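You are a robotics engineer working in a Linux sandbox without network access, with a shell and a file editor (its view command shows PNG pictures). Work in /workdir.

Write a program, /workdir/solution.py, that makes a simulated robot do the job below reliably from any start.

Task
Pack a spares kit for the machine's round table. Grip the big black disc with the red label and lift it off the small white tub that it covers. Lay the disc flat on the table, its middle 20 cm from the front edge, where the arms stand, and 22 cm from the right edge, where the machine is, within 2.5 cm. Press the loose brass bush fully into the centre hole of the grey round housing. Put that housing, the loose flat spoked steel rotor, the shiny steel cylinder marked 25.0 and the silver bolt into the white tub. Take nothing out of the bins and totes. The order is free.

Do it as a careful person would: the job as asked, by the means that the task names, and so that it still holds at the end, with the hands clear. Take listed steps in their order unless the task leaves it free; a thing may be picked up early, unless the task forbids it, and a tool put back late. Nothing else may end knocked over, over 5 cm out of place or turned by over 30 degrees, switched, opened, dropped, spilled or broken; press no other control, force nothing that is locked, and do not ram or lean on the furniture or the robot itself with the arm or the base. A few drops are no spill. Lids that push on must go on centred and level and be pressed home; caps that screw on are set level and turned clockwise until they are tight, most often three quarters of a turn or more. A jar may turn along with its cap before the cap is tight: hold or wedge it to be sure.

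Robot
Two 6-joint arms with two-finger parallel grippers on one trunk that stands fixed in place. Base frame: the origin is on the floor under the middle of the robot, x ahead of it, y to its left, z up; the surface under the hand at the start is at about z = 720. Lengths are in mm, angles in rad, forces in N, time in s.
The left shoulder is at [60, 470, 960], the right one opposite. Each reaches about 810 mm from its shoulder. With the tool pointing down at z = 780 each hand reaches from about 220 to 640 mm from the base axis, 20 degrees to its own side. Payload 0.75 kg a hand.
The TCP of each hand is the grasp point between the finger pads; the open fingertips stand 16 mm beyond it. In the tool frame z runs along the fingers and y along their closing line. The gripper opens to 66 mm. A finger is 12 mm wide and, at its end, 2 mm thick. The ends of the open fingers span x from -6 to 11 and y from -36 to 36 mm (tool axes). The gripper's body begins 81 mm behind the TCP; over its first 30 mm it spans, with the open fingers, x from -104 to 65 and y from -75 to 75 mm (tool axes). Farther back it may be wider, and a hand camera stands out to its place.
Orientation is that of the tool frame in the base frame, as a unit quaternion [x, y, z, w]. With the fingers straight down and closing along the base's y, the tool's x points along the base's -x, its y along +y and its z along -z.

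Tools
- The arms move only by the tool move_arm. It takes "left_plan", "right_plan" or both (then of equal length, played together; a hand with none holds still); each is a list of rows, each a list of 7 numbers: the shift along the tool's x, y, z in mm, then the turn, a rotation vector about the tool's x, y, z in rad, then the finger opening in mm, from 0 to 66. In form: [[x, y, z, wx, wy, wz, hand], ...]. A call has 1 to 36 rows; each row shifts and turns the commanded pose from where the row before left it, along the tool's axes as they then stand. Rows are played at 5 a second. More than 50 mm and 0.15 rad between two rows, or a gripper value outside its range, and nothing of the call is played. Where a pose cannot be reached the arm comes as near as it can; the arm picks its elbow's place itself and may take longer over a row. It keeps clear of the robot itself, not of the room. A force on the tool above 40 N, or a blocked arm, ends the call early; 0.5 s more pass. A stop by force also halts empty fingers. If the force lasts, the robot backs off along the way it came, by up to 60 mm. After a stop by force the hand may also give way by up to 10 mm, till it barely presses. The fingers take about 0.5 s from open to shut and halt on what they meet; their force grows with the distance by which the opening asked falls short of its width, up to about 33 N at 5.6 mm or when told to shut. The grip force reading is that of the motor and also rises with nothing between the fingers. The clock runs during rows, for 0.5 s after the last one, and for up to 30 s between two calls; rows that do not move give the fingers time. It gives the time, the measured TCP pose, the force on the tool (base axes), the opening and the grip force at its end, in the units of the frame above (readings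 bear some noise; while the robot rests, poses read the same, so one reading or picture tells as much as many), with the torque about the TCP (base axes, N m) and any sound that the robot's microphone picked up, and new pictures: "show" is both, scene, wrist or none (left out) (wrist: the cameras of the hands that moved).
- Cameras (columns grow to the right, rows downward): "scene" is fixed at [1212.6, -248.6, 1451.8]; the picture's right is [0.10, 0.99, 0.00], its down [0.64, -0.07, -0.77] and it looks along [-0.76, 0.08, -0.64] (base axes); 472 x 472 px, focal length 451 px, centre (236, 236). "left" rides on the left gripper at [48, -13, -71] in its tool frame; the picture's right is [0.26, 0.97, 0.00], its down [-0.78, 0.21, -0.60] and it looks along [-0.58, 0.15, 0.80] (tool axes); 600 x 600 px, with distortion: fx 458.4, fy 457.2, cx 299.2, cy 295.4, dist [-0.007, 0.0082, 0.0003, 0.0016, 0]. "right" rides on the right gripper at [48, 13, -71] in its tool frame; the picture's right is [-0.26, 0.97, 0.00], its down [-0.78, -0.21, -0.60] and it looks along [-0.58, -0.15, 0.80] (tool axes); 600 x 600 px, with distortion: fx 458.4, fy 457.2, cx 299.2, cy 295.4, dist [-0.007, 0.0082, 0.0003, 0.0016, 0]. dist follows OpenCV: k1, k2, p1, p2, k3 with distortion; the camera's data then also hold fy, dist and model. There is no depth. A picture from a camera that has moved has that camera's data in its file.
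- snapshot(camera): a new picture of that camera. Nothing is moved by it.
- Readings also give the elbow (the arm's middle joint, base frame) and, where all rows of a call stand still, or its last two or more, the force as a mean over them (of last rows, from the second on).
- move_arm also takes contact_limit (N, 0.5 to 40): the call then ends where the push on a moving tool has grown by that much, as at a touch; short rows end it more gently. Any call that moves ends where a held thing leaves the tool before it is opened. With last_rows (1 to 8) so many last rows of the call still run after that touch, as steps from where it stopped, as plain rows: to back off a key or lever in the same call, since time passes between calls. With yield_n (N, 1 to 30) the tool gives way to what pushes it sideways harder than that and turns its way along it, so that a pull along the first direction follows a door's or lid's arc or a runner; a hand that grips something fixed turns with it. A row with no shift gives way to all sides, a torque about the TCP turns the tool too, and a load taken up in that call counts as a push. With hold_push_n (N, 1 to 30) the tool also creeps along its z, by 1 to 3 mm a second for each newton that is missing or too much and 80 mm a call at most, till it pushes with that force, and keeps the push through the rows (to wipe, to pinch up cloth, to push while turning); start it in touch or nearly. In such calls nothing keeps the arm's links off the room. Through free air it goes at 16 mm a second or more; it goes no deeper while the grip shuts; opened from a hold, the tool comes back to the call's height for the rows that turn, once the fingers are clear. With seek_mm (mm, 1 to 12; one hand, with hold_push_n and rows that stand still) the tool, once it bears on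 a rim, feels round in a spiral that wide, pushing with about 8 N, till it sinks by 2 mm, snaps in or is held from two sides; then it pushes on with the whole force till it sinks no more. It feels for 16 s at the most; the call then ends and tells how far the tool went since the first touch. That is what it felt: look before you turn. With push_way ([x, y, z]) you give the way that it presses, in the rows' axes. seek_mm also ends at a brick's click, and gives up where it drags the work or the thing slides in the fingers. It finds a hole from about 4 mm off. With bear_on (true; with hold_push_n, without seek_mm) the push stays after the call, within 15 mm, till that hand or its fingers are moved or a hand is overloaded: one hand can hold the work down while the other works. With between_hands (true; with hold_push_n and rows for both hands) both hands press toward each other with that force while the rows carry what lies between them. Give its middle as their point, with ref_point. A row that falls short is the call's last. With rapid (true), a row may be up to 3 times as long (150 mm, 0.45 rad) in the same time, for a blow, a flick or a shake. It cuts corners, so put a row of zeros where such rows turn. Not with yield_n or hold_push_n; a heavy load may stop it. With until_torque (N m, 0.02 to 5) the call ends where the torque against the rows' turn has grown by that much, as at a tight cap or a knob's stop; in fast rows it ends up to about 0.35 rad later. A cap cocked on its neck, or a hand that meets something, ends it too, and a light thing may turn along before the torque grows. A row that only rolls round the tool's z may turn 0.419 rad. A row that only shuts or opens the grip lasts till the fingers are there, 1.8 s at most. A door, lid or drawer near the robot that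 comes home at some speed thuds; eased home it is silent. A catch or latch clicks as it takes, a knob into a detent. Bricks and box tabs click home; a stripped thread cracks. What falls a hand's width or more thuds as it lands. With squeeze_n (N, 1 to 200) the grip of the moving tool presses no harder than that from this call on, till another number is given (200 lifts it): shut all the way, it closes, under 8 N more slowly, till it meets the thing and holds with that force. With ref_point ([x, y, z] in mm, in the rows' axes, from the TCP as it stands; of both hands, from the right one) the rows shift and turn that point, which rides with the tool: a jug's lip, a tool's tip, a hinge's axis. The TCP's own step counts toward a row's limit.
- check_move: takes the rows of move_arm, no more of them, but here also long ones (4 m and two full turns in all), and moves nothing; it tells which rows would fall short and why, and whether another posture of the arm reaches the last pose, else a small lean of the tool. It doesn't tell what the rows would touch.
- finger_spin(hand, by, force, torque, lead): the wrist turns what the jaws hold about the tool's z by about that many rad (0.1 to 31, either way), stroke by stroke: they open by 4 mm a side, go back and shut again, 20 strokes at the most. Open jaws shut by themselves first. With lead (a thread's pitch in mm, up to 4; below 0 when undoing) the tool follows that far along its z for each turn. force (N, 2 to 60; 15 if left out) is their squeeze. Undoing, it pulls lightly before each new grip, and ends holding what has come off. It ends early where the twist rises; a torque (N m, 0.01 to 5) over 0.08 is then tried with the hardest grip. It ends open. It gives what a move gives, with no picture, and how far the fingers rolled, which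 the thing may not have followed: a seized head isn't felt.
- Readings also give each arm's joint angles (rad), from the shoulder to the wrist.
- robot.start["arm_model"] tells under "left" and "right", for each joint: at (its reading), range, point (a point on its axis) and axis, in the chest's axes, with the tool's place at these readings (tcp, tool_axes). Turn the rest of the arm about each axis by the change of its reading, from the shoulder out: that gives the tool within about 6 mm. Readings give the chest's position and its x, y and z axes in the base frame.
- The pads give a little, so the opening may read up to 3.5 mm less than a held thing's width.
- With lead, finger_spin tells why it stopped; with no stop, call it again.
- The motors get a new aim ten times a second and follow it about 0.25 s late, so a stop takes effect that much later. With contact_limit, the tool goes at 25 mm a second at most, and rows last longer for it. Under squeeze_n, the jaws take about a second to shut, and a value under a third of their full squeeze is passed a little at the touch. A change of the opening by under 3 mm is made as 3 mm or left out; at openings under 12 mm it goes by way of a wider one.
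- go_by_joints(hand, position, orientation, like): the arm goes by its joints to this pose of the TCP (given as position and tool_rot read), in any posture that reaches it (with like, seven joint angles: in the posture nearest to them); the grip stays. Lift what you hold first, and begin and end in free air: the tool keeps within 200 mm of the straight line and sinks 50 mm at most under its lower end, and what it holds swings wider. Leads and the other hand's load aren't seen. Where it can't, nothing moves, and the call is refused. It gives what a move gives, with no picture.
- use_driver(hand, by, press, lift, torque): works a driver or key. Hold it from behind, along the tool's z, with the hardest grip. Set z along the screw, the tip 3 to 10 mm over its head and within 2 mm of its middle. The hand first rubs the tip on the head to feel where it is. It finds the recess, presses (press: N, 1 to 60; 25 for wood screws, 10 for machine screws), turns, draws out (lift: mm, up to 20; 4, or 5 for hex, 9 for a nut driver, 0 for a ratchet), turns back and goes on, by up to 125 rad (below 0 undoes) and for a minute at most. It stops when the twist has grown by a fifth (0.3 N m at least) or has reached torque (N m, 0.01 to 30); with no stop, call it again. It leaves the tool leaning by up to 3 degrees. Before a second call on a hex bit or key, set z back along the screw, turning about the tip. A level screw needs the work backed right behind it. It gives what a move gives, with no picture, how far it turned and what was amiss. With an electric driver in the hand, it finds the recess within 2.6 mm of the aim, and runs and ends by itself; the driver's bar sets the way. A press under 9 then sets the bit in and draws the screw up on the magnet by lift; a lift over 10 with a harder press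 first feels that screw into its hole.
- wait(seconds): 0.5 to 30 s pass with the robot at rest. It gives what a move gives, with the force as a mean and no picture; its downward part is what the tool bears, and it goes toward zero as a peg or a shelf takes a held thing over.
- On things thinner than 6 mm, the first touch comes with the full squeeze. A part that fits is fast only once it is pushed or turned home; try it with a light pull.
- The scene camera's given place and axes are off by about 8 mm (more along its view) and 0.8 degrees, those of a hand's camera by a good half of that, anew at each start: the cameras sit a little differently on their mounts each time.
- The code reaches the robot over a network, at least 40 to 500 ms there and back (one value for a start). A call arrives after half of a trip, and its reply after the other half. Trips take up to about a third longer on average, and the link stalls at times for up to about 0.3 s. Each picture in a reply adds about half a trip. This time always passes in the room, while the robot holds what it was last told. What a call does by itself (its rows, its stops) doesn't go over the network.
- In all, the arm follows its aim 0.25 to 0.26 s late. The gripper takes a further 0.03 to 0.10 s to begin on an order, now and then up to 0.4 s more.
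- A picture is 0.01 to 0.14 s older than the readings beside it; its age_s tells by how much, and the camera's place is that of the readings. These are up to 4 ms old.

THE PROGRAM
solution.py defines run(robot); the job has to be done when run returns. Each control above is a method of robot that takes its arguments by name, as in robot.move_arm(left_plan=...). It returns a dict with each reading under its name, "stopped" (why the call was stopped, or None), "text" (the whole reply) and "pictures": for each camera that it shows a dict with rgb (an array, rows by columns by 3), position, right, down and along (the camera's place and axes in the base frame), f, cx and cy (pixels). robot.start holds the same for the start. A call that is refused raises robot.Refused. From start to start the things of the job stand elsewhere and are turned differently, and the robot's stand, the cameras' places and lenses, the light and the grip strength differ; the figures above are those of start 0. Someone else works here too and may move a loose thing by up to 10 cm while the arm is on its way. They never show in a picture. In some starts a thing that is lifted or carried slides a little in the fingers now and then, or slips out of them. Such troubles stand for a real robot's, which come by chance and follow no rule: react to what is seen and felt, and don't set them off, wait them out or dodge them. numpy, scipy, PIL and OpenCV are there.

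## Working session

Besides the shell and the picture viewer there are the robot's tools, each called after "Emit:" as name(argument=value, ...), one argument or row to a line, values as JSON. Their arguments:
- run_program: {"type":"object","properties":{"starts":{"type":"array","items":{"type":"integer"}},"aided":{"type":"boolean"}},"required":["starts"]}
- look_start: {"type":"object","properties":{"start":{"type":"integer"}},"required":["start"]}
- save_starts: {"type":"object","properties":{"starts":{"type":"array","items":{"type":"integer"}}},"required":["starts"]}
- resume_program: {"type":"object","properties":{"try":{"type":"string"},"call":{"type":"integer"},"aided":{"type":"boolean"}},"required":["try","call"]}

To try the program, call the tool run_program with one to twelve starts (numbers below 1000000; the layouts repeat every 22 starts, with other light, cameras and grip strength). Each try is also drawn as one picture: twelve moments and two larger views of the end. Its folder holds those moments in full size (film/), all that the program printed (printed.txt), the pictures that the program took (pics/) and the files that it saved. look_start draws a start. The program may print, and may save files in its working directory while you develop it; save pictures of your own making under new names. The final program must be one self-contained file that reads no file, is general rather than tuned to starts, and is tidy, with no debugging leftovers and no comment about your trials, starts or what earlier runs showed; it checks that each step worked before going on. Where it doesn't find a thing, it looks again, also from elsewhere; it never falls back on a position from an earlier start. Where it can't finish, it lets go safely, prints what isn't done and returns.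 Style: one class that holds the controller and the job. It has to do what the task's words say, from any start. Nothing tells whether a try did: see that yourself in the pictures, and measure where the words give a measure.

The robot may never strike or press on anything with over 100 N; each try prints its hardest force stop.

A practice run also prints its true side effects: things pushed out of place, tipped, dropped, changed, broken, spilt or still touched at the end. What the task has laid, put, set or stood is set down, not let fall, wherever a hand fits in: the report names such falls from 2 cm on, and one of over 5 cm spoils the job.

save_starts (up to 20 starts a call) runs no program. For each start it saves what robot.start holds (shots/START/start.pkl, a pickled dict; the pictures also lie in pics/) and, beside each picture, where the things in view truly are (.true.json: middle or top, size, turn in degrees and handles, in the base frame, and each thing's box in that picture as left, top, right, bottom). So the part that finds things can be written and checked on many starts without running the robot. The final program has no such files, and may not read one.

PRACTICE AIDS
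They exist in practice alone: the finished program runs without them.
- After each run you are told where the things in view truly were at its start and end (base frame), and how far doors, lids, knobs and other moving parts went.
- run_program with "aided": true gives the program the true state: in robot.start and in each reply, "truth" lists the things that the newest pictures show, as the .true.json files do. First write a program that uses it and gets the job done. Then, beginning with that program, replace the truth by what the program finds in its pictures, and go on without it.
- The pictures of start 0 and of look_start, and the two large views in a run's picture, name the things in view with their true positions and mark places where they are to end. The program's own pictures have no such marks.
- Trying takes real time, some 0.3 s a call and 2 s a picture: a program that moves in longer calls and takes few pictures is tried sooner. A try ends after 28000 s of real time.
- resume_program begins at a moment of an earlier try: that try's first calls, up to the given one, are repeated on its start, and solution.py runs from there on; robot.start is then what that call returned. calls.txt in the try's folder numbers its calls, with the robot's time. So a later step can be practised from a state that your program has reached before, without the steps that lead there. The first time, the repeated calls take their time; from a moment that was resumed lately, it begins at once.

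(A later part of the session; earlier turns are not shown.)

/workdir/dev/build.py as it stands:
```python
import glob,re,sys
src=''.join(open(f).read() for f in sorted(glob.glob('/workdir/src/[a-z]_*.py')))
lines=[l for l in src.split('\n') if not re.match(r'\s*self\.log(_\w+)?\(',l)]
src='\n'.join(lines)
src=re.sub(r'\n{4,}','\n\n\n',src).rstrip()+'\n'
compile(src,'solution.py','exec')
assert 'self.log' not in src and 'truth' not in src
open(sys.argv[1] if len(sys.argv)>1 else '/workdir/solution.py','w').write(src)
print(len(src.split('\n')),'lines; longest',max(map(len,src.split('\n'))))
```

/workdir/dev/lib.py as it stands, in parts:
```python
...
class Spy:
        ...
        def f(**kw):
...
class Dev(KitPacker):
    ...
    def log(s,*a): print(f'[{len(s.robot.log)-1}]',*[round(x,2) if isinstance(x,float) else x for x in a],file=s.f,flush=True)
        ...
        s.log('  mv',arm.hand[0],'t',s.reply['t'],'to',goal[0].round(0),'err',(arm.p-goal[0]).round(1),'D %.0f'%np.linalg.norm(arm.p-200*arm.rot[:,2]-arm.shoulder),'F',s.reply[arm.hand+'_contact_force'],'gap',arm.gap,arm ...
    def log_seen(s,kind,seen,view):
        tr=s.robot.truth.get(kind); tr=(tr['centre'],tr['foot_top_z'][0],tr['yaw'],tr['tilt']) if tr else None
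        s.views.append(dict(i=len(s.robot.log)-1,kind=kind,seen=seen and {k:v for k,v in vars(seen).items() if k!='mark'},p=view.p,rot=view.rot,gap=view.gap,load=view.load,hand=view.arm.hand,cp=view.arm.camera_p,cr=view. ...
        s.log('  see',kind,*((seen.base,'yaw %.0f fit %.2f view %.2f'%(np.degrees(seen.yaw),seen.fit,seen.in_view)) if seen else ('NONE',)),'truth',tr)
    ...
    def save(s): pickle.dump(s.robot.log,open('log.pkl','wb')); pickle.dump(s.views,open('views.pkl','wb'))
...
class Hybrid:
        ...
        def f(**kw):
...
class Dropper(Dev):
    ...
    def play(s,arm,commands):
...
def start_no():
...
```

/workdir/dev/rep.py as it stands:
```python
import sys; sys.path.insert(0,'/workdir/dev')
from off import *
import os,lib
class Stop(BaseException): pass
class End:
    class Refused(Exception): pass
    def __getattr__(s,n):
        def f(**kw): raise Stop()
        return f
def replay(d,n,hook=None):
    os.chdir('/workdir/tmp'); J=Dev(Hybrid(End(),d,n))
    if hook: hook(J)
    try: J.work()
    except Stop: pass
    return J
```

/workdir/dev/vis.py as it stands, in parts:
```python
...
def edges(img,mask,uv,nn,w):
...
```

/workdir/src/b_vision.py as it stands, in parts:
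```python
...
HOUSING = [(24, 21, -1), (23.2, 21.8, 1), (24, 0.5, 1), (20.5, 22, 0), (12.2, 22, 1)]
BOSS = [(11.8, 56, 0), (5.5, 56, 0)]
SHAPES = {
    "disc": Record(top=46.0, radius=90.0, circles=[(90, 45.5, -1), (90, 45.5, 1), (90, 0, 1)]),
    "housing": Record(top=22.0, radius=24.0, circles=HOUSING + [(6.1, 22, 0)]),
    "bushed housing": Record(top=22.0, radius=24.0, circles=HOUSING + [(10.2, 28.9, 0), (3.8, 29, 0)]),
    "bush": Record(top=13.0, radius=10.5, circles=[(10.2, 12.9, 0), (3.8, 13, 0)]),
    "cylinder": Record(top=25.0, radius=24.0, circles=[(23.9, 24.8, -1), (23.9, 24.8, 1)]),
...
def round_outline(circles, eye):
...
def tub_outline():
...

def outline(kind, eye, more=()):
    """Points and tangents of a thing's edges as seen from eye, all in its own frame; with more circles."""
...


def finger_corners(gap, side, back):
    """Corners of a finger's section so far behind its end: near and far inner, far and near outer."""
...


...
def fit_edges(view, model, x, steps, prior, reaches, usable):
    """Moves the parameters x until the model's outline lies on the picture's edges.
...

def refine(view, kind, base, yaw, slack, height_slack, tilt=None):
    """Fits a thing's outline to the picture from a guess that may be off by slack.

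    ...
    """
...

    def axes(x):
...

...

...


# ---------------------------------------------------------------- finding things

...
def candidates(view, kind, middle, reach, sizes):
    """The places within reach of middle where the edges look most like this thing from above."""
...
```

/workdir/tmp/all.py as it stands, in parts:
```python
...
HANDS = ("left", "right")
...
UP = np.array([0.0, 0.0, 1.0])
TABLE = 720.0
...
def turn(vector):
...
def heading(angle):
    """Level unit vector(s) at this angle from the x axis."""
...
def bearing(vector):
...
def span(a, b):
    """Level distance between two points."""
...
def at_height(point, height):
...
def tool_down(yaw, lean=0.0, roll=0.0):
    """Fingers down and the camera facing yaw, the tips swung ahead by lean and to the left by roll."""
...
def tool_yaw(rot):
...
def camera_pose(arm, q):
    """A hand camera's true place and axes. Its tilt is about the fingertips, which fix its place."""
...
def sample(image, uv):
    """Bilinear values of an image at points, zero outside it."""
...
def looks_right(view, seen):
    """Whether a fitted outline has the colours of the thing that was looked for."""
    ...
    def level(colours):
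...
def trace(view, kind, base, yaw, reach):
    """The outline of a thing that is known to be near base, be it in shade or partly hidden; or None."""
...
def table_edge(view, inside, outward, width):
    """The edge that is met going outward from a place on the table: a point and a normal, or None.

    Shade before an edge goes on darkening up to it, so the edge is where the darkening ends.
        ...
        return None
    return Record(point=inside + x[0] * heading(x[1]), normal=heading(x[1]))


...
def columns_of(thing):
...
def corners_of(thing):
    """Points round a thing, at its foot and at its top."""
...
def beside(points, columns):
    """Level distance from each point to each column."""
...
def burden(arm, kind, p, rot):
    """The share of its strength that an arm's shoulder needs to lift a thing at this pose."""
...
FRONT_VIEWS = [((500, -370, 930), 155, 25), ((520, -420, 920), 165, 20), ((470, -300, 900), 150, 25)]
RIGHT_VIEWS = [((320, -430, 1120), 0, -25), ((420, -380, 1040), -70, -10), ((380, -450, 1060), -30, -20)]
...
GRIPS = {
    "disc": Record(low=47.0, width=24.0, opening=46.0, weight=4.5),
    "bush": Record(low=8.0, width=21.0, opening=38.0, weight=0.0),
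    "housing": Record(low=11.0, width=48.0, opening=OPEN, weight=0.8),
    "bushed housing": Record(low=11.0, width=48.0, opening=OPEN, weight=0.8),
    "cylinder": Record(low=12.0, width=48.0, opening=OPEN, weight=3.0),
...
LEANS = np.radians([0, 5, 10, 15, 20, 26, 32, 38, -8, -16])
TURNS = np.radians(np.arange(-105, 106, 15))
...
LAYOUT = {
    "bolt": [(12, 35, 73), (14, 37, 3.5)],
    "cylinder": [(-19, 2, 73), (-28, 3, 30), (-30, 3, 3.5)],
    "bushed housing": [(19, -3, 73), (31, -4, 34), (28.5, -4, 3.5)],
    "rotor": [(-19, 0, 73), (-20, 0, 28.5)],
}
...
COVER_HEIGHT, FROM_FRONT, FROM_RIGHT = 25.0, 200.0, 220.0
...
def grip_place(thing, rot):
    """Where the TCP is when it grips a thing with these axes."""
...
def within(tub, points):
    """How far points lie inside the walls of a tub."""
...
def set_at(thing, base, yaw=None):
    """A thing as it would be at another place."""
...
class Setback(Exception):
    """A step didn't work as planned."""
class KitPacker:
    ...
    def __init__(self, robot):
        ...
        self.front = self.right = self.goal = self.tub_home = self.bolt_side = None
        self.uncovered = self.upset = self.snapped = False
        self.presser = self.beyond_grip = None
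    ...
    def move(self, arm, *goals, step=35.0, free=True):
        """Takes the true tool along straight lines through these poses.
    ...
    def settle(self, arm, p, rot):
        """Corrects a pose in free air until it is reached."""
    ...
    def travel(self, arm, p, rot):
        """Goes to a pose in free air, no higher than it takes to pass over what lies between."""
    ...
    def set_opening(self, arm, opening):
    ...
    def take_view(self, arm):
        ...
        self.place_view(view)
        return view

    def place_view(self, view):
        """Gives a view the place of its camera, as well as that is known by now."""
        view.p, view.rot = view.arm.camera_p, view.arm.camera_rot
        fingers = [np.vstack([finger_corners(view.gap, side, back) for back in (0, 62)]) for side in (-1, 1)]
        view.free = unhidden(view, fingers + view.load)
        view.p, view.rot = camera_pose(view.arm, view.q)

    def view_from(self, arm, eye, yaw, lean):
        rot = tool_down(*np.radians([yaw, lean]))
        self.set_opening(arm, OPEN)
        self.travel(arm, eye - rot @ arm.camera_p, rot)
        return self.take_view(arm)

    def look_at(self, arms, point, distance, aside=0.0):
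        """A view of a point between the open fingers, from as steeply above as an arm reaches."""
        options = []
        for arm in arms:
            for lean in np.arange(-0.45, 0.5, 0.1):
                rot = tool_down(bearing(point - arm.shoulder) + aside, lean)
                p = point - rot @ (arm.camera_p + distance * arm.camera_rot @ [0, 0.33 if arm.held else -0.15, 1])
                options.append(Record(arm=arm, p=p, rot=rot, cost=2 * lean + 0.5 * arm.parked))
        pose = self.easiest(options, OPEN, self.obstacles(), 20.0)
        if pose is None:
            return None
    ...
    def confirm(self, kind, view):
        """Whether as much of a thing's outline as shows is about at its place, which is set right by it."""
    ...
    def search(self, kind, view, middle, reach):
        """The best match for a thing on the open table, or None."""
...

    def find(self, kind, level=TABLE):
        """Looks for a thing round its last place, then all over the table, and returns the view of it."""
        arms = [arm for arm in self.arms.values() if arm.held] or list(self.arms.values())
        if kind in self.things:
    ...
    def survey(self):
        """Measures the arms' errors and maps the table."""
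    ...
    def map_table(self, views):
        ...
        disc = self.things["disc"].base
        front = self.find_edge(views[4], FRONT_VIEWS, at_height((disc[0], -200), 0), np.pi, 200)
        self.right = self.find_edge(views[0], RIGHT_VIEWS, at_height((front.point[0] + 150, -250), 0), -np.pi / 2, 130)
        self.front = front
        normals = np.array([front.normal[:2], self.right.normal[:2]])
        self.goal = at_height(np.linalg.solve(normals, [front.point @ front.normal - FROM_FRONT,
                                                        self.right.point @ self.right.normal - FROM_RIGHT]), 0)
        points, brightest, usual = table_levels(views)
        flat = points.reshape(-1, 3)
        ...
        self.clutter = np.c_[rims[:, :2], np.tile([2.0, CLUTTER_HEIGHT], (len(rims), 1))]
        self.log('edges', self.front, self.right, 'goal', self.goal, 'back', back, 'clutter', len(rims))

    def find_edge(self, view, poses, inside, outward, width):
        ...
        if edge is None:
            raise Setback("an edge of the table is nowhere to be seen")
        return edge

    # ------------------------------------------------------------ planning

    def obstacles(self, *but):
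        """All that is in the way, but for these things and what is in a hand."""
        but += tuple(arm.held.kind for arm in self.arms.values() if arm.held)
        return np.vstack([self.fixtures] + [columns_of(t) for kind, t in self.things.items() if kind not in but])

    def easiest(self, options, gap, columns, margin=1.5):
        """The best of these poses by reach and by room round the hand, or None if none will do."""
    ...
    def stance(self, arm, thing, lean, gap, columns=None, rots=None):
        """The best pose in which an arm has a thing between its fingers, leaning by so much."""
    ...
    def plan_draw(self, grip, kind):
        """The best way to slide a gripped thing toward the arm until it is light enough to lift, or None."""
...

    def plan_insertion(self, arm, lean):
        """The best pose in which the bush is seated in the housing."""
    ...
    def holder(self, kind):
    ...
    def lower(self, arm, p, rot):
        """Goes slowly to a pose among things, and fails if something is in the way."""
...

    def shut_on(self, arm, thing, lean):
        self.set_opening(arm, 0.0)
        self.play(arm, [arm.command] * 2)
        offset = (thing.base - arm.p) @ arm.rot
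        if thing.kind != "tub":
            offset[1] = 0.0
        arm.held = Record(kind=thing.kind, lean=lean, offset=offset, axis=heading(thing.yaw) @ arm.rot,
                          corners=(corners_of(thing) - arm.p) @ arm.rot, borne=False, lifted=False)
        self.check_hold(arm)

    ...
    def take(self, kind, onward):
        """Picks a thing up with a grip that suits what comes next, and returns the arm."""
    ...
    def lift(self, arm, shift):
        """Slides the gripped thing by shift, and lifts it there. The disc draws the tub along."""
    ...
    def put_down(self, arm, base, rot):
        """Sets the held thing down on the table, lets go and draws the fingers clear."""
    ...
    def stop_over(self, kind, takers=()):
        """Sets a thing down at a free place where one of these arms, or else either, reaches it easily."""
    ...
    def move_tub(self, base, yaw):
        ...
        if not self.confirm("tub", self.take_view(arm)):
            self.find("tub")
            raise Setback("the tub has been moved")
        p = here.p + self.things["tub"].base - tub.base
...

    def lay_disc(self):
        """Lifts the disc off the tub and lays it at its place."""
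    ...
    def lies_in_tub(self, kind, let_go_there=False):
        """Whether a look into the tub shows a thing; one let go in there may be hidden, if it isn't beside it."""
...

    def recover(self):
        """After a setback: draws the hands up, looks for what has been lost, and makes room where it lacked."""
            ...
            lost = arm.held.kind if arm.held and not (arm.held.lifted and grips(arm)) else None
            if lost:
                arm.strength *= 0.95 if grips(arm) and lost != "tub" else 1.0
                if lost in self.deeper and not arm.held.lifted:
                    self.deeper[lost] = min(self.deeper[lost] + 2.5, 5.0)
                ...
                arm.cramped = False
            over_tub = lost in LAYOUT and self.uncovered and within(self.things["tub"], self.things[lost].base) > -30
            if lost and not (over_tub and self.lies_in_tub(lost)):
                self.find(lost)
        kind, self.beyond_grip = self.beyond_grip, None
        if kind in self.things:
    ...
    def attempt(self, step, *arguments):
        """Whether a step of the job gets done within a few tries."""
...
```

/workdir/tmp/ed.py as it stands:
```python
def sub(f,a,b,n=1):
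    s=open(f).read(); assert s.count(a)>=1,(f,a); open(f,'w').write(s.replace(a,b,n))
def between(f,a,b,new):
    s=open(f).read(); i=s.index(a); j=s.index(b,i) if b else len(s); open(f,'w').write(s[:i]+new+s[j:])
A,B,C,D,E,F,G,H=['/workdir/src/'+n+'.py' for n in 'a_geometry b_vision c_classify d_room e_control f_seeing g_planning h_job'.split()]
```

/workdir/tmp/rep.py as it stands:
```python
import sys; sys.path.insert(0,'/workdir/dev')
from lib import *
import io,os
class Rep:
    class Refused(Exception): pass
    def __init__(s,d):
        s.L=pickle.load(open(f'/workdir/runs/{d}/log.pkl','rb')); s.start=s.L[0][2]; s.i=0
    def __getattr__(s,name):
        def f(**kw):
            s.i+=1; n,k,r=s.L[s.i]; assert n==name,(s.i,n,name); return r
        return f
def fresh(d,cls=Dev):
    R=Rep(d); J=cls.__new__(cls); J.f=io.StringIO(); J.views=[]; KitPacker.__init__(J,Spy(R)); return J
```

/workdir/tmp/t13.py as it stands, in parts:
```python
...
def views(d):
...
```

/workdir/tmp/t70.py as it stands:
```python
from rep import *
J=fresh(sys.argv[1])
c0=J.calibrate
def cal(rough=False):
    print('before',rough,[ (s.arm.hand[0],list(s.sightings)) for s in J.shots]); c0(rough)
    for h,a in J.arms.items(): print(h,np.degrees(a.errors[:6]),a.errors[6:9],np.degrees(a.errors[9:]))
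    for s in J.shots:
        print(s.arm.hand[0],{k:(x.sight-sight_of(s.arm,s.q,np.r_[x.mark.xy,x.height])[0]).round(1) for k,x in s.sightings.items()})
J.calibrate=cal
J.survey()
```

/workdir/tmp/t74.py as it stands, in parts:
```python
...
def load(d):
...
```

```bash
cd /workdir/tmp; python3 - <<'E'
from ed import *
between(B,'def outline(kind, eye, more=()):','def finger_corners','')
between(B,'def refine(view','# ---------------------------------------------------------------- finding','''def refine(view, kind, base, yaw, slack, height_slack, tilt=None, circles=None):
    """Fits a thing's outline, or these circles of it, to the picture from a guess that may be off by slack.

    Given a guess of its tilt, a turn about x and y at the middle of its top, that is fitted as well.
    """
    top, circles, count = SHAPES[kind].top * UP, circles or SHAPES[kind].circles, 4 if tilt is None else 6

    def slant(x):
        return np.r_[x[4:], 0, 0, 0][:3]

    def model(x, seen_as):
        shown = x if seen_as is None else seen_as
        rot, shown_rot = (turn(slant(v)) @ turn(v[3] * UP) for v in (x, shown))
        eye = (view.p - shown[:3] - top) @ shown_rot + top
        points, tangents = round_outline(circles, eye) if circles else tub_outline()
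        return (points - top) @ rot.T + x[:3] + top, tangents @ rot.T

    scale = view.f[0] / max((base + top - view.p) @ view.rot[:, 2], 40.0)
    last = max(1.5, 0.6 * scale)
    reaches = np.geomspace(max(slack * scale, last), last, count)
    prior = np.diag([1e-4, 1e-4, 4 / height_slack ** 2, 1e6 if circles else 1.0, 30, 30][:count])
    x, cov, in_view, fit = fit_edges(view, model, np.r_[base, yaw, () if tilt is None else tilt[:2]],
                                     ([0.1] * 3 + [0.002] * 3)[:count], prior, reaches,
                                     lambda uv, n: sample(view.free, uv) > 0.9)
    return Record(kind=kind, base=x[:3], yaw=x[3], tilt=slant(x), cov=cov[:3, :3], in_view=in_view, fit=fit,
                  scale=scale, doubt=0.008)


''')
sub(B,'''BOSS = [(11.8, 56, 0), (5.5, 56, 0)]
''','''DISC_CONTOUR = [(90, 45.5, -1), (90, 0, 1)]
DISC_FACE = [(90, 45.5, 1), (11.8, 56, 0), (5.5, 56, 0)]
''')
E
cat > t75.py <<'E'
from t74 import *
import lib
for d,g in (('045_start301',(455,-137)),('045_start303',(390,-181)),('045_start302',(400,-180)),('045_start300',(400,-150))):
    for view,tr,v in list(load(d))[-3:]:
        t=time.time(); out=[]
        C=candidates(view,'disc',np.r_[g,TABLE+30],160,(0.85,1.0,1.15))
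        for base,yaw in C[1::3]:
            for tilt in [np.zeros(3),*(0.4*heading(np.arange(6)*np.pi/3))]:
                s=refine(view,'disc',base,0.,25,60,tilt,DISC_CONTOUR); f=s.fit
                s=refine(view,'disc',s.base,0.,3,60,s.tilt,DISC_CONTOUR+DISC_FACE); s.f0=f; out.append(s)
        out.sort(key=lambda s:-s.fit*s.in_view**0.5)
        print(d,tr['centre'],tr['tilt'],len(C),'t %.1f'%(time.time()-t))
        for s in out[:1]+out[2:3]+out[4:5]: print('   ',s.base+46*UP-18*turn(s.tilt)@UP,np.degrees(s.tilt[:2]),'%.1f f0 %.2f fit %.2f view %.2f'%(np.degrees(np.linalg.norm(s.tilt)),s.f0,s.fit,s.in_view))
E
python3 t75.py
```

```text
045_start301 [471.0, -84.0, 782.0] 24 15 t 1.2
    [472.3 -80.5 782.8] [22.6  7.1] 23.7 f0 1.00 fit 0.87 view 0.87
    [458.8 -78.8 785.5] [ 14.8 -45.4] 47.7 f0 0.56 fit 0.50 view 0.88
    [471.6 -75.3 761.1] [ 4.7 -9.2] 10.3 f0 0.43 fit 0.42 view 0.90
045_start301 [471.0, -84.0, 782.0] 24 15 t 1.1
    [472.7 -80.9 783.2] [22.7  6.7] 23.6 f0 0.99 fit 0.91 view 1.00
    [472.7 -80.9 783.2] [22.7  6.7] 23.6 f0 0.97 fit 0.91 view 1.00
    [472.7 -80.9 783.2] [22.6  6.7] 23.6 f0 0.98 fit 0.91 view 1.00
045_start301 [471.0, -84.0, 782.0] 24 15 t 1.2
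    [473.4 -79.8 782.9] [22.7  7.1] 23.8 f0 0.99 fit 0.87 view 0.85
    [451.7 -71.4 802.1] [17.6  3.7] 18.0 f0 0.62 fit 0.49 view 0.88
    [456.6 -97.4 738.7] [ 36.2 -31.4] 48.0 f0 0.44 fit 0.41 view 0.94
045_start303 [390.0, -166.0, 778.0] 21 15 t 1.2
    [ 395.  -168.5  778.6] [18.7 -9.9] 21.1 f0 1.00 fit 0.95 view 0.96
    [ 395.  -168.5  778.6] [18.7 -9.9] 21.1 f0 1.00 fit 0.95 view 0.96
    [ 392.8 -163.8  778.5] [ -6.2 -21.5] 22.4 f0 1.00 fit 0.69 view 0.95
045_start303 [390.0, -166.0, 778.0] 21 15 t 1.2
    [ 395.  -169.1  778.5] [18.4 -9.9] 20.9 f0 1.00 fit 0.98 view 0.97
    [ 395.2 -166.3  779. ] [-1.3 -8.5] 8.6 f0 1.00 fit 0.72 view 0.97
    [ 395.2 -166.3  779. ] [-1.3 -8.5] 8.6 f0 1.00 fit 0.71 view 0.97
045_start303 [390.0, -166.0, 778.0] 21 9 t 0.7
    [ 395.4 -168.4  778.7] [ 18.7 -10. ] 21.2 f0 1.00 fit 0.94 view 0.97
    [ 395.4 -168.4  778.6] [ 18.6 -10. ] 21.2 f0 0.99 fit 0.94 view 0.97
    [ 393.5 -160.9  780. ] [-24.8 -14.6] 28.8 f0 0.62 fit 0.52 view 0.98
045_start302 [466.0, -173.0, 748.0] 0 3 t 0.3
    [ 457.4 -166.4  747.5] [0.  0.5] 0.5 f0 1.00 fit 0.92 view 0.96
    [ 457.4 -166.5  747.6] [-0.   0.5] 0.5 f0 1.00 fit 0.91 view 0.96
    [ 453.  -167.6  746. ] [  8.6 -32.2] 33.4 f0 1.00 fit 0.73 view 0.96
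045_start302 [466.0, -173.0, 748.0] 0 3 t 0.2
    [ 457.9 -167.   747.8] [-0.3  0.3] 0.4 f0 0.91 fit 0.86 view 1.00
    [ 457.9 -167.   747.8] [-0.3  0.3] 0.4 f0 0.92 fit 0.86 view 1.00
    [ 456.2 -169.7  746.6] [ 28.8 -17.9] 33.9 f0 0.91 fit 0.64 view 1.00
045_start302 [466.0, -173.0, 748.0] 0 6 t 0.5
    [ 458.7 -167.1  747.4] [0.6 1.5] 1.6 f0 0.99 fit 0.94 view 0.96
    [ 458.7 -167.1  747.4] [0.5 1.5] 1.6 f0 0.99 fit 0.93 view 0.96
    [ 429.7 -148.5  778.9] [-24.3  -5. ] 24.8 f0 0.42 fit 0.41 view 0.98
045_start300 [488.0, 2.0, 773.0] 0 9 t 0.7
    [490.6  -3.4 763.1] [2.2 3.2] 3.9 f0 1.00 fit 0.95 view 1.00
    [490.6  -3.4 763.1] [2.2 3.2] 3.9 f0 0.99 fit 0.95 view 1.00
    [490.6  -3.4 763.1] [2.2 3.2] 3.9 f0 1.00 fit 0.95 view 1.00
045_start300 [488.0, 2.0, 773.0] 0 9 t 0.7
    [492.9   0.4 771.4] [2.1 2.4] 3.2 f0 1.00 fit 0.94 view 1.00
    [493.    0.4 771.4] [2.1 2.4] 3.2 f0 1.00 fit 0.94 view 1.00
    [491.7  -5.3 772.1] [5.6 1.8] 5.9 f0 0.72 fit 0.59 view 1.00
045_start300 [488.0, 2.0, 773.0] 0 6 t 0.4
    [488.6  -8.6 751.3] [1.9 3.4] 3.9 f0 0.98 fit 0.87 view 1.00
    [467.8 -10.5 759.1] [ 3.9 -1.2] 4.0 f0 0.57 fit 0.44 view 1.00
    [475.6 -11.7 747.1] [ 1.  -6.2] 6.3 f0 0.54 fit 0.41 view 1.00
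```

```bash
cd /workdir/tmp; python3 - <<'E'
from ed import *
between(C,'def detect(view, kind','def trace(','''def fit_disc(view, base, tilt):
    """The disc in an attitude near this one: its contour draws the fit in from afar, and its face settles it."""
    seen = refine(view, "disc", base, 0.0, 25, 60, tilt, DISC_CONTOUR)
    return refine(view, "disc", seen.base, 0.0, 3, 60, seen.tilt, DISC_CONTOUR + DISC_FACE)


def detect(view, kind, middle, reach, rough=False):
    """The best match for a round thing or the tub within reach of middle, or None.

    It is rough while the camera's pose is not well known: things may then seem larger, smaller or tilted.
    """
    best, sizes = None, (0.9, 0.95, 1.0, 1.05, 1.1) if rough else (1.0,)
    for base, yaw in candidates(view, kind, middle, reach, sizes):
        seen = refine(view, kind, base, yaw, 6 if kind == "disc" else 2.5, 20)
        if rough and kind == "disc" and 0.3 < seen.fit < 0.8:
            seen = max(seen, fit_disc(view, seen.base, np.zeros(3)), key=lambda seen: seen.fit)
        seen.doubt *= 5 if rough else 1
        if looks_right(view, seen) and (best is None or seen.fit > best.fit + 0.02):
            best = seen
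    return best


def detect_askew(view, middle, reach):
    """The best match for the disc within reach of middle, however it is tilted, or None."""
    tilts = np.vstack([np.zeros(3), 0.4 * heading(np.arange(6) * np.pi / 3)])
    fits = [fit_disc(view, base, tilt) for tilt in tilts
            for base, _ in candidates(view, "disc", middle, reach, (0.85, 1.0, 1.15))[1::3]]
    return max((seen for seen in fits if seen.in_view > 0.7 and seen.fit > 0.78), key=lambda seen: seen.fit,
               default=None)


''')
E
cat > t76.py <<'E'
# offline survey over logged runs
from rep import *
import time
for d in sys.argv[1:]:
    d=os.path.basename(d); J=fresh(d); N=[]; c0=J.calibrate
    def cal(rough=False):
        N.append(['%d/%d'%(sum(len(s.sightings) for s in J.shots if s.arm.hand==h),sum(bool(s.sightings) for s in J.shots if s.arm.hand==h)) for h in HANDS]); c0(rough)
    J.calibrate=cal; t=time.time()
    try: J.survey()
    except Exception as e: print(d,'EXC',repr(e)[:80],N); continue
    tr=J.robot.truth
    errs={k:span(th.base,tr[k]['centre']) for k,th in J.things.items() if k in tr}
    print(d,N,'n',len(J.things),'maxerr %.0f'%max(errs.values(),default=-1),'goal',J.goal[:2].round().tolist(),'t %.0f'%(time.time()-t),flush=True)
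E
ls -d ../runs/03[6-9]_* ../runs/04[25]_* | wc -l
ls -d ../runs/03[6-9]_* ../runs/04[25]_* | OMP_NUM_THREADS=1 timeout 570 xargs -P2 -n4 python3 t76.py > t76_new.txt; sort t76_new.txt
```

```text
54
036_start235 [['13/4', '8/2'], ['13/4', '8/2']] n 6 maxerr 11 goal [374.0, -326.0] t 21
036_start236 [['15/4', '7/2'], ['15/4', '7/2']] n 6 maxerr 11 goal [521.0, -325.0] t 23
036_start237 [['10/4', '6/2'], ['10/4', '6/2']] n 6 maxerr 9 goal [336.0, -281.0] t 21
036_start238 [['10/4', '7/2'], ['10/4', '7/2']] n 6 maxerr 5 goal [420.0, -276.0] t 22
036_start239 [['12/4', '8/2'], ['11/4', '8/2']] n 6 maxerr 7 goal [425.0, -282.0] t 22
036_start240 [['12/4', '6/2'], ['12/4', '6/2']] n 6 maxerr 12 goal [420.0, -334.0] t 21
036_start241 [['11/4', '8/3'], ['11/4', '9/3']] n 6 maxerr 6 goal [426.0, -378.0] t 22
037_start220 [['9/4', '10/3'], ['10/4', '10/3']] n 6 maxerr 16 goal [519.0, -372.0] t 23
037_start224 [['13/4', '9/2'], ['13/4', '9/2']] n 6 maxerr 14 goal [417.0, -379.0] t 22
037_start231 [['13/4', '7/2'], ['14/4', '7/2']] n 6 maxerr 6 goal [478.0, -334.0] t 22
037_start235 [['13/4', '7/2'], ['13/4', '8/2']] n 6 maxerr 12 goal [377.0, -328.0] t 22
037_start238 [['10/4', '7/2'], ['10/4', '7/2']] n 6 maxerr 5 goal [423.0, -276.0] t 21
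038_start242 [['11/4', '10/3'], ['11/4', '10/3']] n 6 maxerr 7 goal [527.0, -378.0] t 23
038_start243 [['10/4', '9/3'], ['11/4', '9/3']] n 6 maxerr 11 goal [519.0, -388.0] t 22
038_start244 [['14/4', '6/2'], ['13/4', '6/2']] n 6 maxerr 12 goal [332.0, -281.0] t 22
038_start245 [['10/4', '10/3'], ['11/4', '10/3']] n 6 maxerr 5 goal [467.0, -333.0] t 23
038_start246 [['13/4', '8/2'], ['13/4', '9/2']] n 6 maxerr 13 goal [411.0, -379.0] t 22
038_start247 [['11/4', '7/2'], ['11/4', '7/2']] n 6 maxerr 8 goal [467.0, -337.0] t 22
038_start248 [['15/4', '8/2'], ['15/4', '8/2']] n 6 maxerr 7 goal [479.0, -330.0] t 21
038_start249 [['11/4', '9/2'], ['12/4', '9/2']] n 6 maxerr 4 goal [468.0, -275.0] t 21
038_start250 [['10/3', '9/3'], ['10/3', '9/3']] n 6 maxerr 11 goal [426.0, -275.0] t 21
038_start251 [['6/2', '11/3'], ['7/3', '10/3']] n 6 maxerr 10 goal [467.0, -379.0] t 22
038_start252 [['14/4', '11/3'], ['14/4', '10/3']] n 6 maxerr 8 goal [420.0, -332.0] t 22
039_start253 [['14/4', '7/2'], ['14/4', '7/2']] n 6 maxerr 10 goal [475.0, -336.0] t 21
039_start254 [['15/4', '6/2'], ['15/4', '6/2']] n 6 maxerr 9 goal [512.0, -283.0] t 23
039_start255 [['12/4', '9/3'], ['12/4', '10/3']] n 6 maxerr 4 goal [517.0, -332.0] t 22
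039_start256 [['14/4', '4/2'], ['14/4', '4/2']] n 6 maxerr 8 goal [330.0, -286.0] t 22
039_start257 [['12/4', '7/2'], ['12/4', '7/2']] n 6 maxerr 5 goal [379.0, -330.0] t 21
039_start258 [['14/4', '7/2'], ['15/4', '7/2']] n 6 maxerr 10 goal [521.0, -327.0] t 22
039_start259 [['12/4', '6/2'], ['12/4', '6/2']] n 6 maxerr 5 goal [323.0, -281.0] t 21
039_start260 [['10/4', '8/2'], ['10/4', '8/2']] n 6 maxerr 3 goal [422.0, -277.0] t 22
039_start261 [['13/4', '7/2'], ['12/4', '7/2']] n 6 maxerr 8 goal [422.0, -284.0] t 21
039_start262 [['12/4', '6/2'], ['11/4', '6/2']] n 6 maxerr 12 goal [423.0, -333.0] t 21
039_start263 [['12/4', '8/3'], ['11/4', '8/3']] n 6 maxerr 7 goal [426.0, -381.0] t 21
042_start264 [['12/4', '10/3'], ['11/4', '10/3']] n 6 maxerr 11 goal [523.0, -374.0] t 23
042_start265 [['12/4', '8/2'], ['10/4', '9/3']] n 6 maxerr 8 goal [521.0, -386.0] t 23
042_start266 [['13/4', '6/2'], ['12/4', '6/2']] n 6 maxerr 10 goal [331.0, -284.0] t 22
042_start267 [['12/4', '10/3'], ['12/4', '10/3']] n 6 maxerr 5 goal [469.0, -333.0] t 23
042_start268 [['14/4', '8/3'], ['13/4', '9/3']] n 6 maxerr 6 goal [414.0, -384.0] t 22
042_start269 [['12/4', '7/2'], ['12/4', '7/2']] n 6 maxerr 13 goal [464.0, -335.0] t 23
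042_start270 [['15/4', '9/2'], ['15/4', '9/2']] n 6 maxerr 7 goal [476.0, -333.0] t 23
042_start271 [['12/4', '9/2'], ['11/4', '9/2']] n 6 maxerr 7 goal [473.0, -280.0] t 23
042_start272 [['9/3', '8/2'], ['8/3', '8/2']] n 6 maxerr 10 goal [434.0, -276.0] t 21
042_start273 [['8/3', '11/3'], ['8/3', '11/3']] n 6 maxerr 12 goal [460.0, -373.0] t 22
042_start274 [['14/4', '11/3'], ['14/4', '11/3']] n 6 maxerr 7 goal [421.0, -329.0] t 23
045_start300 [['14/4', '3/2'], ['14/4', '3/2']] n 6 maxerr 11 goal [292.0, -285.0] t 22
045_start301 [['12/4', '7/2'], ['13/4', '7/2']] n 6 maxerr 8 goal [376.0, -330.0] t 22
045_start302 [['13/4', '7/2'], ['13/3', '7/2']] n 6 maxerr 15 goal [515.0, -321.0] t 22
045_start303 [['10/4', '6/2'], ['10/4', '6/2']] n 6 maxerr 10 goal [324.0, -281.0] t 21
045_start307 [['11/4', '8/3'], ['11/4', '10/3']] n 6 maxerr 9 goal [429.0, -380.0] t 21
```

```bash
cd /workdir/tmp; cat > t77.py <<'E'
import pickle,glob,re,numpy as np,os
for line in sorted(open('t76_new.txt')):
    d=line.split()[0]
    if 'EXC' in line: continue
    g=np.array(eval(re.search(r'goal (\[.*?\])',line)[1]))
    L=pickle.load(open(f'/workdir/runs/{d}/log.pkl','rb'))
    T=[t for _,_,r in L for t in r.get('truth') or []]
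    tt=[t for t in T if 'table top' in t['name']]
    disc=[t for t in T if t['name']=='disc'][-1]['centre']
    if not tt: print(d,'none'); continue
    c=tt[0].get('centre') or tt[0].get('top') or tt[0]
    G=np.array([c[0],c[1]-230]); print(d,line.split('] n')[0][-22:],'goal err',(g-G).round(),'disc end err',(np.array(disc[:2])-G).round())
E
python3 t77.py; python3 t70.py 045_start300; python3 t71.py 045_start300
```

```text
036_start235 none
036_start236 none
036_start237 none
036_start238 none
036_start239 none
036_start240 none
036_start241 none
037_start220 none
037_start224 none
037_start231 none
037_start235 none
037_start238 none
038_start242 none
038_start243 none
038_start244 none
038_start245 none
038_start246 none
038_start247 none
038_start248 none
038_start249 none
038_start250 none
038_start251 none
038_start252 none
039_start253 none
039_start254 none
039_start255 none
039_start256 none
039_start257 none
039_start258 none
039_start259 none
039_start260 none
039_start261 none
039_start262 none
039_start263 none
042_start264 none
042_start265 none
042_start266 none
042_start267 none
042_start268 none
042_start269 none
042_start270 none
042_start271 none
042_start272 none
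042_start273 none
042_start274 none
045_start300 none
045_start301 none
045_start302 none
045_start303 none
045_start307 none
before True [('r', []), ('r', []), ('r', ['disc', 'cylinder']), ('r', ['disc']), ('r', []), ('l', ['disc', 'housing', 'bush', 'rotor']), ('l', ['bush', 'cylinder', 'rotor']), ('l', ['disc', 'bush', 'cylinder', 'rotor']), ('l', ['housing', 'cylinder', 'rotor'])]
left [ 0.6  0.2 -0.3  0.7 -1.1  1. ] [-0.1 -4.5  1.2] [-0.  -0.2 -0. ]
right [ 0.3 -0.   0.9 -3.4  1.7  0.3] [0.1 4.5 3.6] [ 0.1 -0.   0. ]
r {}
r {}
r {'disc': array([0.3, 0.9, 4.1]), 'cylinder': array([1.3, 0.9, 2.1])}
r {'disc': array([-0.9,  3.4,  7.3])}
r {}
l {'disc': array([ 0.7, -0.1,  3.9]), 'housing': array([ 0.4,  1.1, -3.3]), 'bush': array([ 6.5, -5.6, 25.1]), 'rotor': array([ 2.4, -1.8,  2.4])}
l {'bush': array([ 0.1, -3.8, 12.2]), 'cylinder': array([-0. ,  0.5,  1.5]), 'rotor': array([ 0.5, -0.3,  1.8])}
l {'disc': array([-0.1,  1.1,  2.8]), 'bush': array([-2.4, -1.7, 10.7]), 'cylinder': array([ 0.8, -1.5,  7.3]), 'rotor': array([-1.4, -3.4,  5.8])}
l {'housing': array([-2. , -1. ,  1.9]), 'cylinder': array([-5. ,  1.9, 12.3]), 'rotor': array([-2.5, -1.2,  9.1])}
before False [('r', []), ('r', []), ('r', ['disc', 'cylinder']), ('r', ['disc']), ('r', []), ('l', ['disc', 'housing', 'bush', 'rotor']), ('l', ['bush', 'cylinder', 'rotor']), ('l', ['disc', 'bush', 'cylinder', 'rotor']), ('l', ['housing', 'cylinder', 'rotor'])]
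left [ 0.5  0.4 -0.6  0.5 -1.1  0.9] [-0.  -2.   2.8] [-0.  -0.1 -0. ]
right [ 0.5  0.3 -0.4 -3.7  2.4  0.2] [0.  2.  3.7] [0.1 0.1 0. ]
r {}
r {}
r {'disc': array([-0.1,  0.6,  2.1]), 'cylinder': array([-4.1, -3.5, -8.4])}
r {'disc': array([-0.1,  0.9,  1.8])}
r {}
l {'disc': array([ 1.2, -0.4,  2.7]), 'housing': array([ 0.7,  0.9, -3.2]), 'bush': array([ 2.7, -2.2,  7.3]), 'rotor': array([ 2. , -1.4,  1.1])}
l {'bush': array([-0.4, -1.9,  6.4]), 'cylinder': array([-0.6,  0.7, -0.2]), 'rotor': array([-0.1,  0.1,  1.1])}
l {'disc': array([-0. ,  0.5,  1.5]), 'bush': array([-0.2, -0.5,  1.8]), 'cylinder': array([ 0.4, -0.8,  3.3]), 'rotor': array([-0.9, -2.3,  3.8])}
l {'housing': array([-1.1, -0.1,  0. ]), 'cylinder': array([-3. ,  0.9,  5.8]), 'rotor': array([-1.9, -0.6,  5.1])}
1 disc [ 15.5   6.5 -31.7] fit 0.47 view 0.36 False
2 disc [-6.8 12.1 -3.7] fit 0.52 view 1.00 False
2 cylinder [-4.6  9.4 19.8] fit 0.92 view 1.00 True
3 disc [ 2.4 12.7 12.5] fit 0.54 view 1.00 False
3 housing [ 2.  24.5  4. ] fit 0.41 view 0.91 False
3 cylinder [ -1.9 -26.9  -0. ] fit 0.56 view 1.00 False
3 rotor [ 28.  -58.9  -0.5] fit 0.37 view 0.51 False
```

```bash
cd /workdir/tmp; python3 - <<'E'
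import pickle,numpy as np
from PIL import Image
rows=[]
for d in ('045_start300','045_start302'):
    L=pickle.load(open(f'/workdir/runs/{d}/log.pkl','rb'))
    P=[r['pictures']['right']['rgb'] for n,k,r in L if n=='snapshot' and k['camera']=='right'][:5]
    rows.append(np.hstack(P))
Image.fromarray(np.vstack(rows).astype(np.uint8)).resize((2000,800)).save('sv.png')
E
```

```text
(no output)
```

View /workdir/tmp/sv.png

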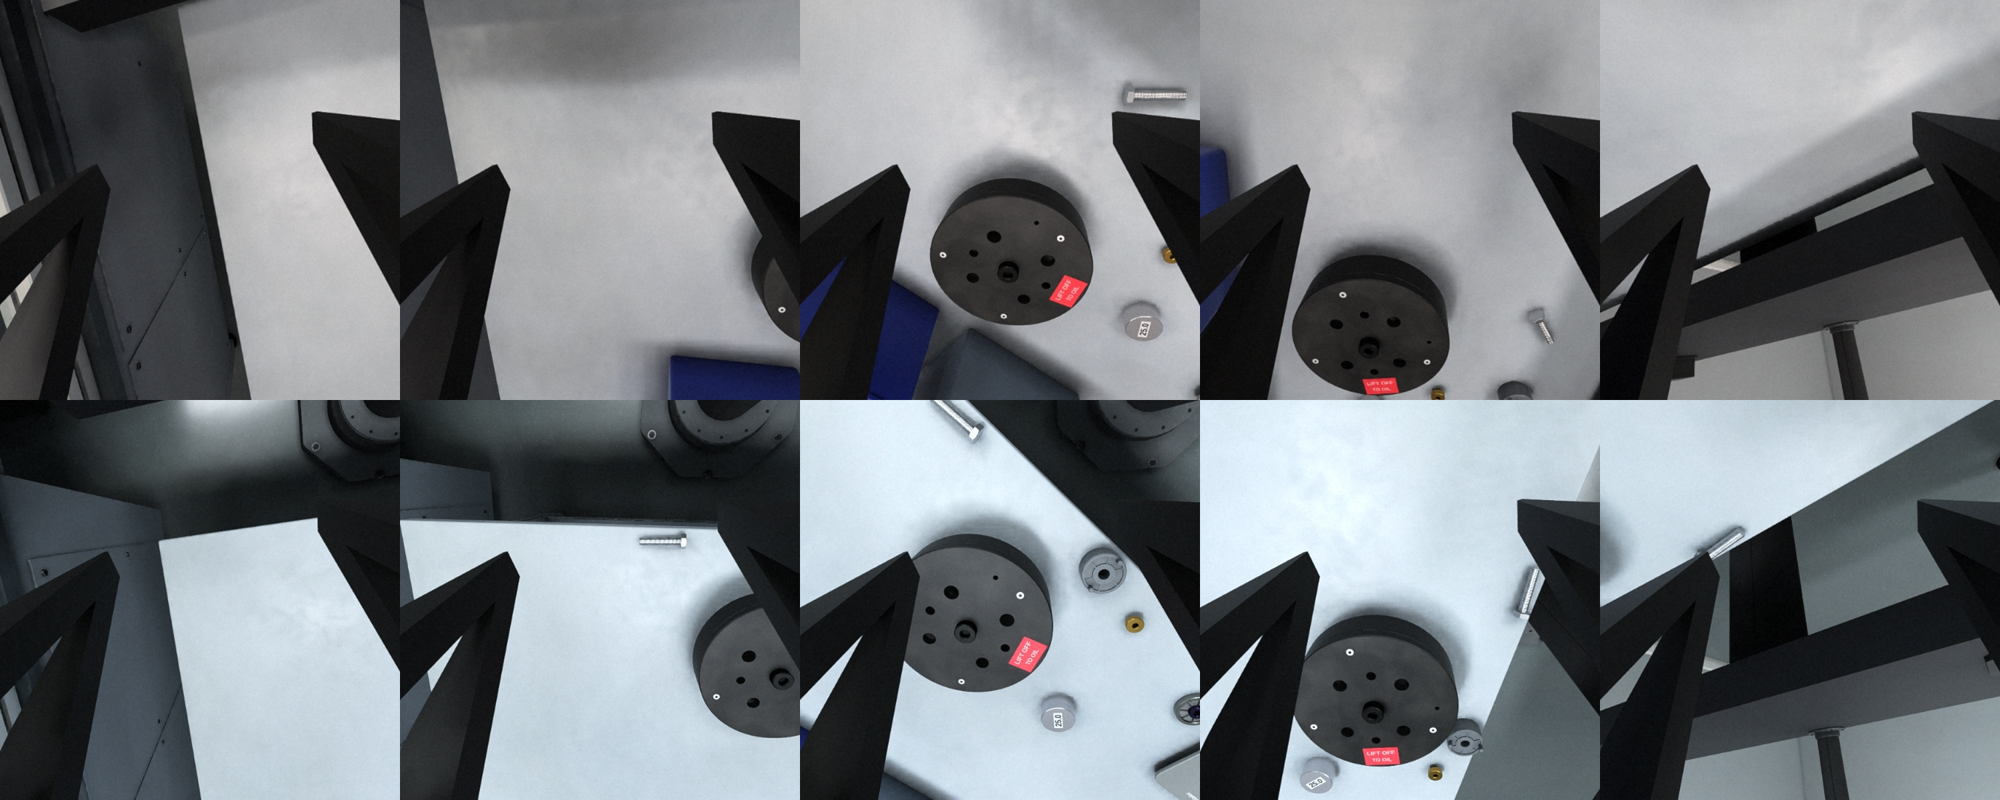

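```bash
cd /workdir/tmp; python3 - <<'E'
from ed import *
# edges kept as lines of sight
sub(D,'''    """The edge that is met going outward from a place on the table: a point and a normal, or None.
''','''    """The edge that is met going outward from a place on the table, as two lines of sight; or None.
''')
sub(D,'''    return Record(point=inside + x[0] * heading(x[1]), normal=heading(x[1]))
''','''    return Record(arm=view.arm, q=view.q, sights=(line(x, None)[0][[20, -20]] - view.p) @ view.rot)


def place_edge(edge):
    """Gives an edge a point and its outward normal, by the camera's place as well as that is known by now."""
    eye, eye_rot = camera_pose(edge.arm, edge.q)
    sights = edge.sights @ eye_rot.T
    edge.point, other = eye + sights * (TABLE - eye[2]) / sights[:, 2:]
    edge.normal = heading(bearing(other - edge.point) - np.pi / 2)
    return edge
''')
between(F,'''        front = self.find_edge(views[4]''','''        points, brightest, usual''','''        front = self.find_edge(views[4], FRONT_VIEWS, at_height((disc[0], -200), 0), np.pi, 200)
        self.right = self.find_edge(views[0], RIGHT_VIEWS, at_height((front.point[0] + 150, -250), 0), -np.pi / 2, 130)
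        self.front = front
        self.place_goal()
''')
sub(F,'''            raise Setback("an edge of the table is nowhere to be seen")
        return edge
''','''            raise Setback("an edge of the table is nowhere to be seen")
        return place_edge(edge)

    def place_goal(self):
        """Finds the place for the disc from the table's edges."""
        front, right = place_edge(self.front), place_edge(self.right)
        distances = [front.point @ front.normal - FROM_FRONT, right.point @ right.normal - FROM_RIGHT]
        self.goal = at_height(np.linalg.solve([front.normal[:2], right.normal[:2]], distances), 0)
        self.log('goal', self.goal, 'disc', self.things["disc"].base)
''')
sub(F,"self.log('edges', self.front, self.right, 'goal', self.goal, 'back', back, 'clutter', len(rims))","self.log('back', back, 'clutter', len(rims))")
# seek / find
sub(F,'''    def find(self, kind, level=TABLE):
        """Looks for a thing round its last place, then all over the table, and returns the view of it."""
''','''    def seek(self, kind, level=TABLE):
        """Looks for a thing round its last place, then all over the table; the view of it, or None."""
''')
sub(F,'''                    return view
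        raise Setback(f"the {kind} is nowhere to be seen")
''','''                    return view
        return None

    def find(self, kind, level=TABLE):
        view = self.seek(kind, level)
        if view is None:
            raise Setback(f"the {kind} is nowhere to be seen")
        return view

    def find_fallen_disc(self):
        """The disc as it has come to lie if that is askew; else None, and its place is recorded."""
        last = self.things["disc"].base
        for distance, aside in ((300, 0.0), (340, 0.7), (340, -0.7)):
            view = self.look_at(self.arms.values(), at_height(last, 80), distance, aside)
            seen = view and detect_askew(view, at_height(last, 30), 160.0)
            self.log_seen("disc", seen, view) if view else None
            if seen:
                height, tilt = seen.base[2] - TABLE, np.linalg.norm(seen.tilt)
                rest = COVER_HEIGHT * (height > COVER_HEIGHT / 2)
                askew = tilt > 0.07 or abs(height - rest) > 8
                self.things["disc"] = set_at(seen, at_height(seen.base, height + 90 * tilt if askew else rest))
                return seen if askew else None
        self.find("disc")
        return None
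'''.replace('self.log_seen("disc", seen, view) if view else None','self.log_seen("disc", seen, view)'))
# planning
sub(G,'''    def plan_insertion(self, arm, lean):''','''    def plan_laying(self, arm, lean):
        """The best pose to set the disc down at its place."""
        return self.stance(arm, set_at(self.things["disc"], self.goal), lean, GRIPS["disc"].opening)

    def plan_righting(self, disc):
        """The best grip on a disc that lies askew; upright is the hand's attitude once that has been made level."""
        options, slant, top = [], turn(disc.tilt), disc.base + SHAPES["disc"].top * UP
        for arm, lean in product(self.arms.values(), LEANS):
            for aside in TURNS if self.plan_laying(arm, lean) else ():
                upright = tool_down(bearing(disc.base - arm.shoulder) + aside, lean)
                p = top + slant @ (grip_place(disc, upright) - top)
                cost = (aside / 1.5) ** 2 + (lean / 0.26) ** 2 + 20 * max(burden(arm, "disc", p, upright) - 1, 0)
                options.append(Record(arm=arm, p=p, rot=slant @ upright, upright=upright, lean=lean, cost=cost))
        return self.easiest(options, GRIPS["disc"].opening, self.obstacles("disc"))

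    def plan_insertion(self, arm, lean):''')
# job
sub(H,'''    def shut_on(self, arm, thing, lean):
        self.set_opening(arm, 0.0)
        self.play(arm, [arm.command] * 2)
        offset = (thing.base - arm.p) @ arm.rot
        if thing.kind != "tub":
            offset[1] = 0.0
        arm.held = Record(kind=thing.kind, lean=lean, offset=offset, axis=heading(thing.yaw) @ arm.rot,
                          corners=(corners_of(thing) - arm.p) @ arm.rot, borne=False, lifted=False)
''','''    def shut_on(self, arm, thing, lean, tilt=(0, 0, 0)):
        self.set_opening(arm, 0.0)
        self.play(arm, [arm.command] * 2)
        rot = turn(tilt).T @ arm.rot
        offset = (thing.base - arm.p) @ rot
        if thing.kind != "tub":
            offset[1] = 0.0
        arm.held = Record(kind=thing.kind, lean=lean, offset=offset, axis=heading(thing.yaw) @ rot,
                          corners=(corners_of(thing) - arm.p) @ rot, borne=False, lifted=False)
''')
between(H,'''    def lay_disc(self):''','''        self.find("tub")
        self.uncovered = True''','''    def right_disc(self, disc):
        """Takes up a disc that lies askew, turns it level and carries it high over to its place."""
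        grip = self.plan_righting(disc)
        draw = grip and self.plan_draw(grip, "disc")
        if not draw:
            raise Setback("no hand gets at the disc")
        arm, rot = grip.arm, grip.rot
        self.log('righting', arm.hand, np.degrees(grip.lean), np.degrees(tool_yaw(rot)), np.degrees(disc.tilt), draw.path[-1] - draw.path[0], draw.blockers)
        self.set_opening(arm, GRIPS["disc"].opening)
        self.travel(arm, grip.p - 70 * rot[:, 2], rot)
        seen = refine(self.take_view(arm), "disc", disc.base, 0.0, 6, 6, disc.tilt, DISC_CONTOUR + DISC_FACE)
        self.log('close', seen.base - disc.base, np.degrees(seen.tilt - disc.tilt), seen.fit, seen.in_view)
        base = seen.base if seen.fit > 0.6 else disc.base
        self.settle(arm, grip.p + base - disc.base - 20 * rot[:, 2], rot)
        self.lower(arm, grip.p + base - disc.base, rot)
        self.shut_on(arm, set_at(disc, base), grip.lean, disc.tilt)
        self.lift(arm, draw.path[-1] - draw.path[0])
        foot = grip.upright @ arm.held.offset
        self.move(arm, (at_height(arm.p, max(78 - foot[2], arm.p[2] - TABLE)), grip.upright), step=10.0)
        rot = self.plan_laying(arm, grip.lean).rot
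        self.travel(arm, self.goal + 78 * UP - rot @ arm.held.offset, rot)

    def measure_disc(self):
        """Whether the disc is at its place. Seeing it from where the front edge was seen ties the two together."""
        self.find("disc")
        if not self.uncovered:
            self.confirm("disc", self.view_from(self.arms["right"], *FRONT_VIEWS[0]))
        self.place_goal()
        return self.disc_is_laid()

    def disc_is_laid(self):
        disc = self.things["disc"]
        return not self.holder("disc") and disc.level == TABLE and span(disc.base, self.goal) < 14

    def lay_disc(self):
        """Lifts the disc off the tub and lays it at its place."""
        askew = self.fallen and self.find_fallen_disc()
        if askew:
            self.right_disc(askew)
        self.fallen = False
        if not self.holder("disc"):
            for kind in [kind for kind in self.things if kind not in ("disc", "tub")]:
                room = beside(self.goal[None], columns_of(self.things[kind])).min() - SHAPES["disc"].radius
                if self.holder(kind) or room < 10:
                    self.stop_over(kind)
        if not self.disc_is_laid():
            arm = self.take("disc", self.plan_laying)
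            self.place_goal()
            self.put_down(arm, self.goal, (self.plan_laying(arm, arm.held.lean) or arm).rot)
        self.lane = self.lane[:0]
        if not self.measure_disc():
            raise Setback("the disc lies off its place")
''')
sub(H,'''            over_tub = lost in LAYOUT and self.uncovered and within(self.things["tub"], self.things[lost].base) > -30
            if lost and not (over_tub and self.lies_in_tub(lost)):
                self.find(lost)
''','''            if lost == "disc":
                self.fallen = True
            elif lost:
                self.find_lost(lost, carried)
''')
sub(H,'''            if lost:
                arm.strength''','''            carried = lost and arm.held.lifted
            if lost:
                arm.strength''')
sub(H,"if lost in self.deeper and not arm.held.lifted:","if lost in self.deeper and not carried:")
sub(H,'''    def recover(self):''','''    def find_lost(self, kind, carried):
        """Looks for a thing that has left the fingers. Lost over the tub and not seen outside it, it lies in it."""
        def inset():
            return within(self.things["tub"], self.things[kind].base)

        if not (carried and kind in LAYOUT and self.uncovered and inset() > -30):
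            self.find(kind)
        elif not self.lies_in_tub(kind) and (not self.seek(kind) or inset() > 0):
            self.packed[kind] = self.things.pop(kind)

    def recover(self):''')
sub(E,"self.uncovered = self.upset = self.snapped = False","self.uncovered = self.upset = self.snapped = self.fallen = False")
E
grep -n "log_seen" ../dev/lib.py | head -2
python3 - <<'E'
import re
s=open('/workdir/dev/lib.py').read()
s=s.replace("""    def log_seen(s,kind,seen,view):
""","""    def log_seen(s,kind,seen,view):
        if view is None: return
""")
open('/workdir/dev/lib.py','w').write(s)
E
cd /workdir; python3 dev/build.py tmp/cand.py; cat > solution.py <<'E'
import sys; sys.path.insert(0,'/workdir/dev')
import lib
from lib import *
def run(robot):
    n=start_no(); J=Dev(robot)
    try:
        J.attempt(J.survey); J.attempt(J.lay_disc)
    finally: J.save()
E
python3 tmp/t76.py 2>&1 | tail -1; cd tmp; python3 t76.py 045_start300 045_start302
```

```text
26:    def log_seen(s,kind,seen,view):
1955 lines; longest 120
045_start300 [['14/4', '3/2'], ['14/4', '3/2']] n 6 maxerr 11 goal [292.0, -285.0] t 23
045_start302 [['13/4', '7/2'], ['13/3', '7/2']] n 6 maxerr 15 goal [515.0, -321.0] t 24
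```

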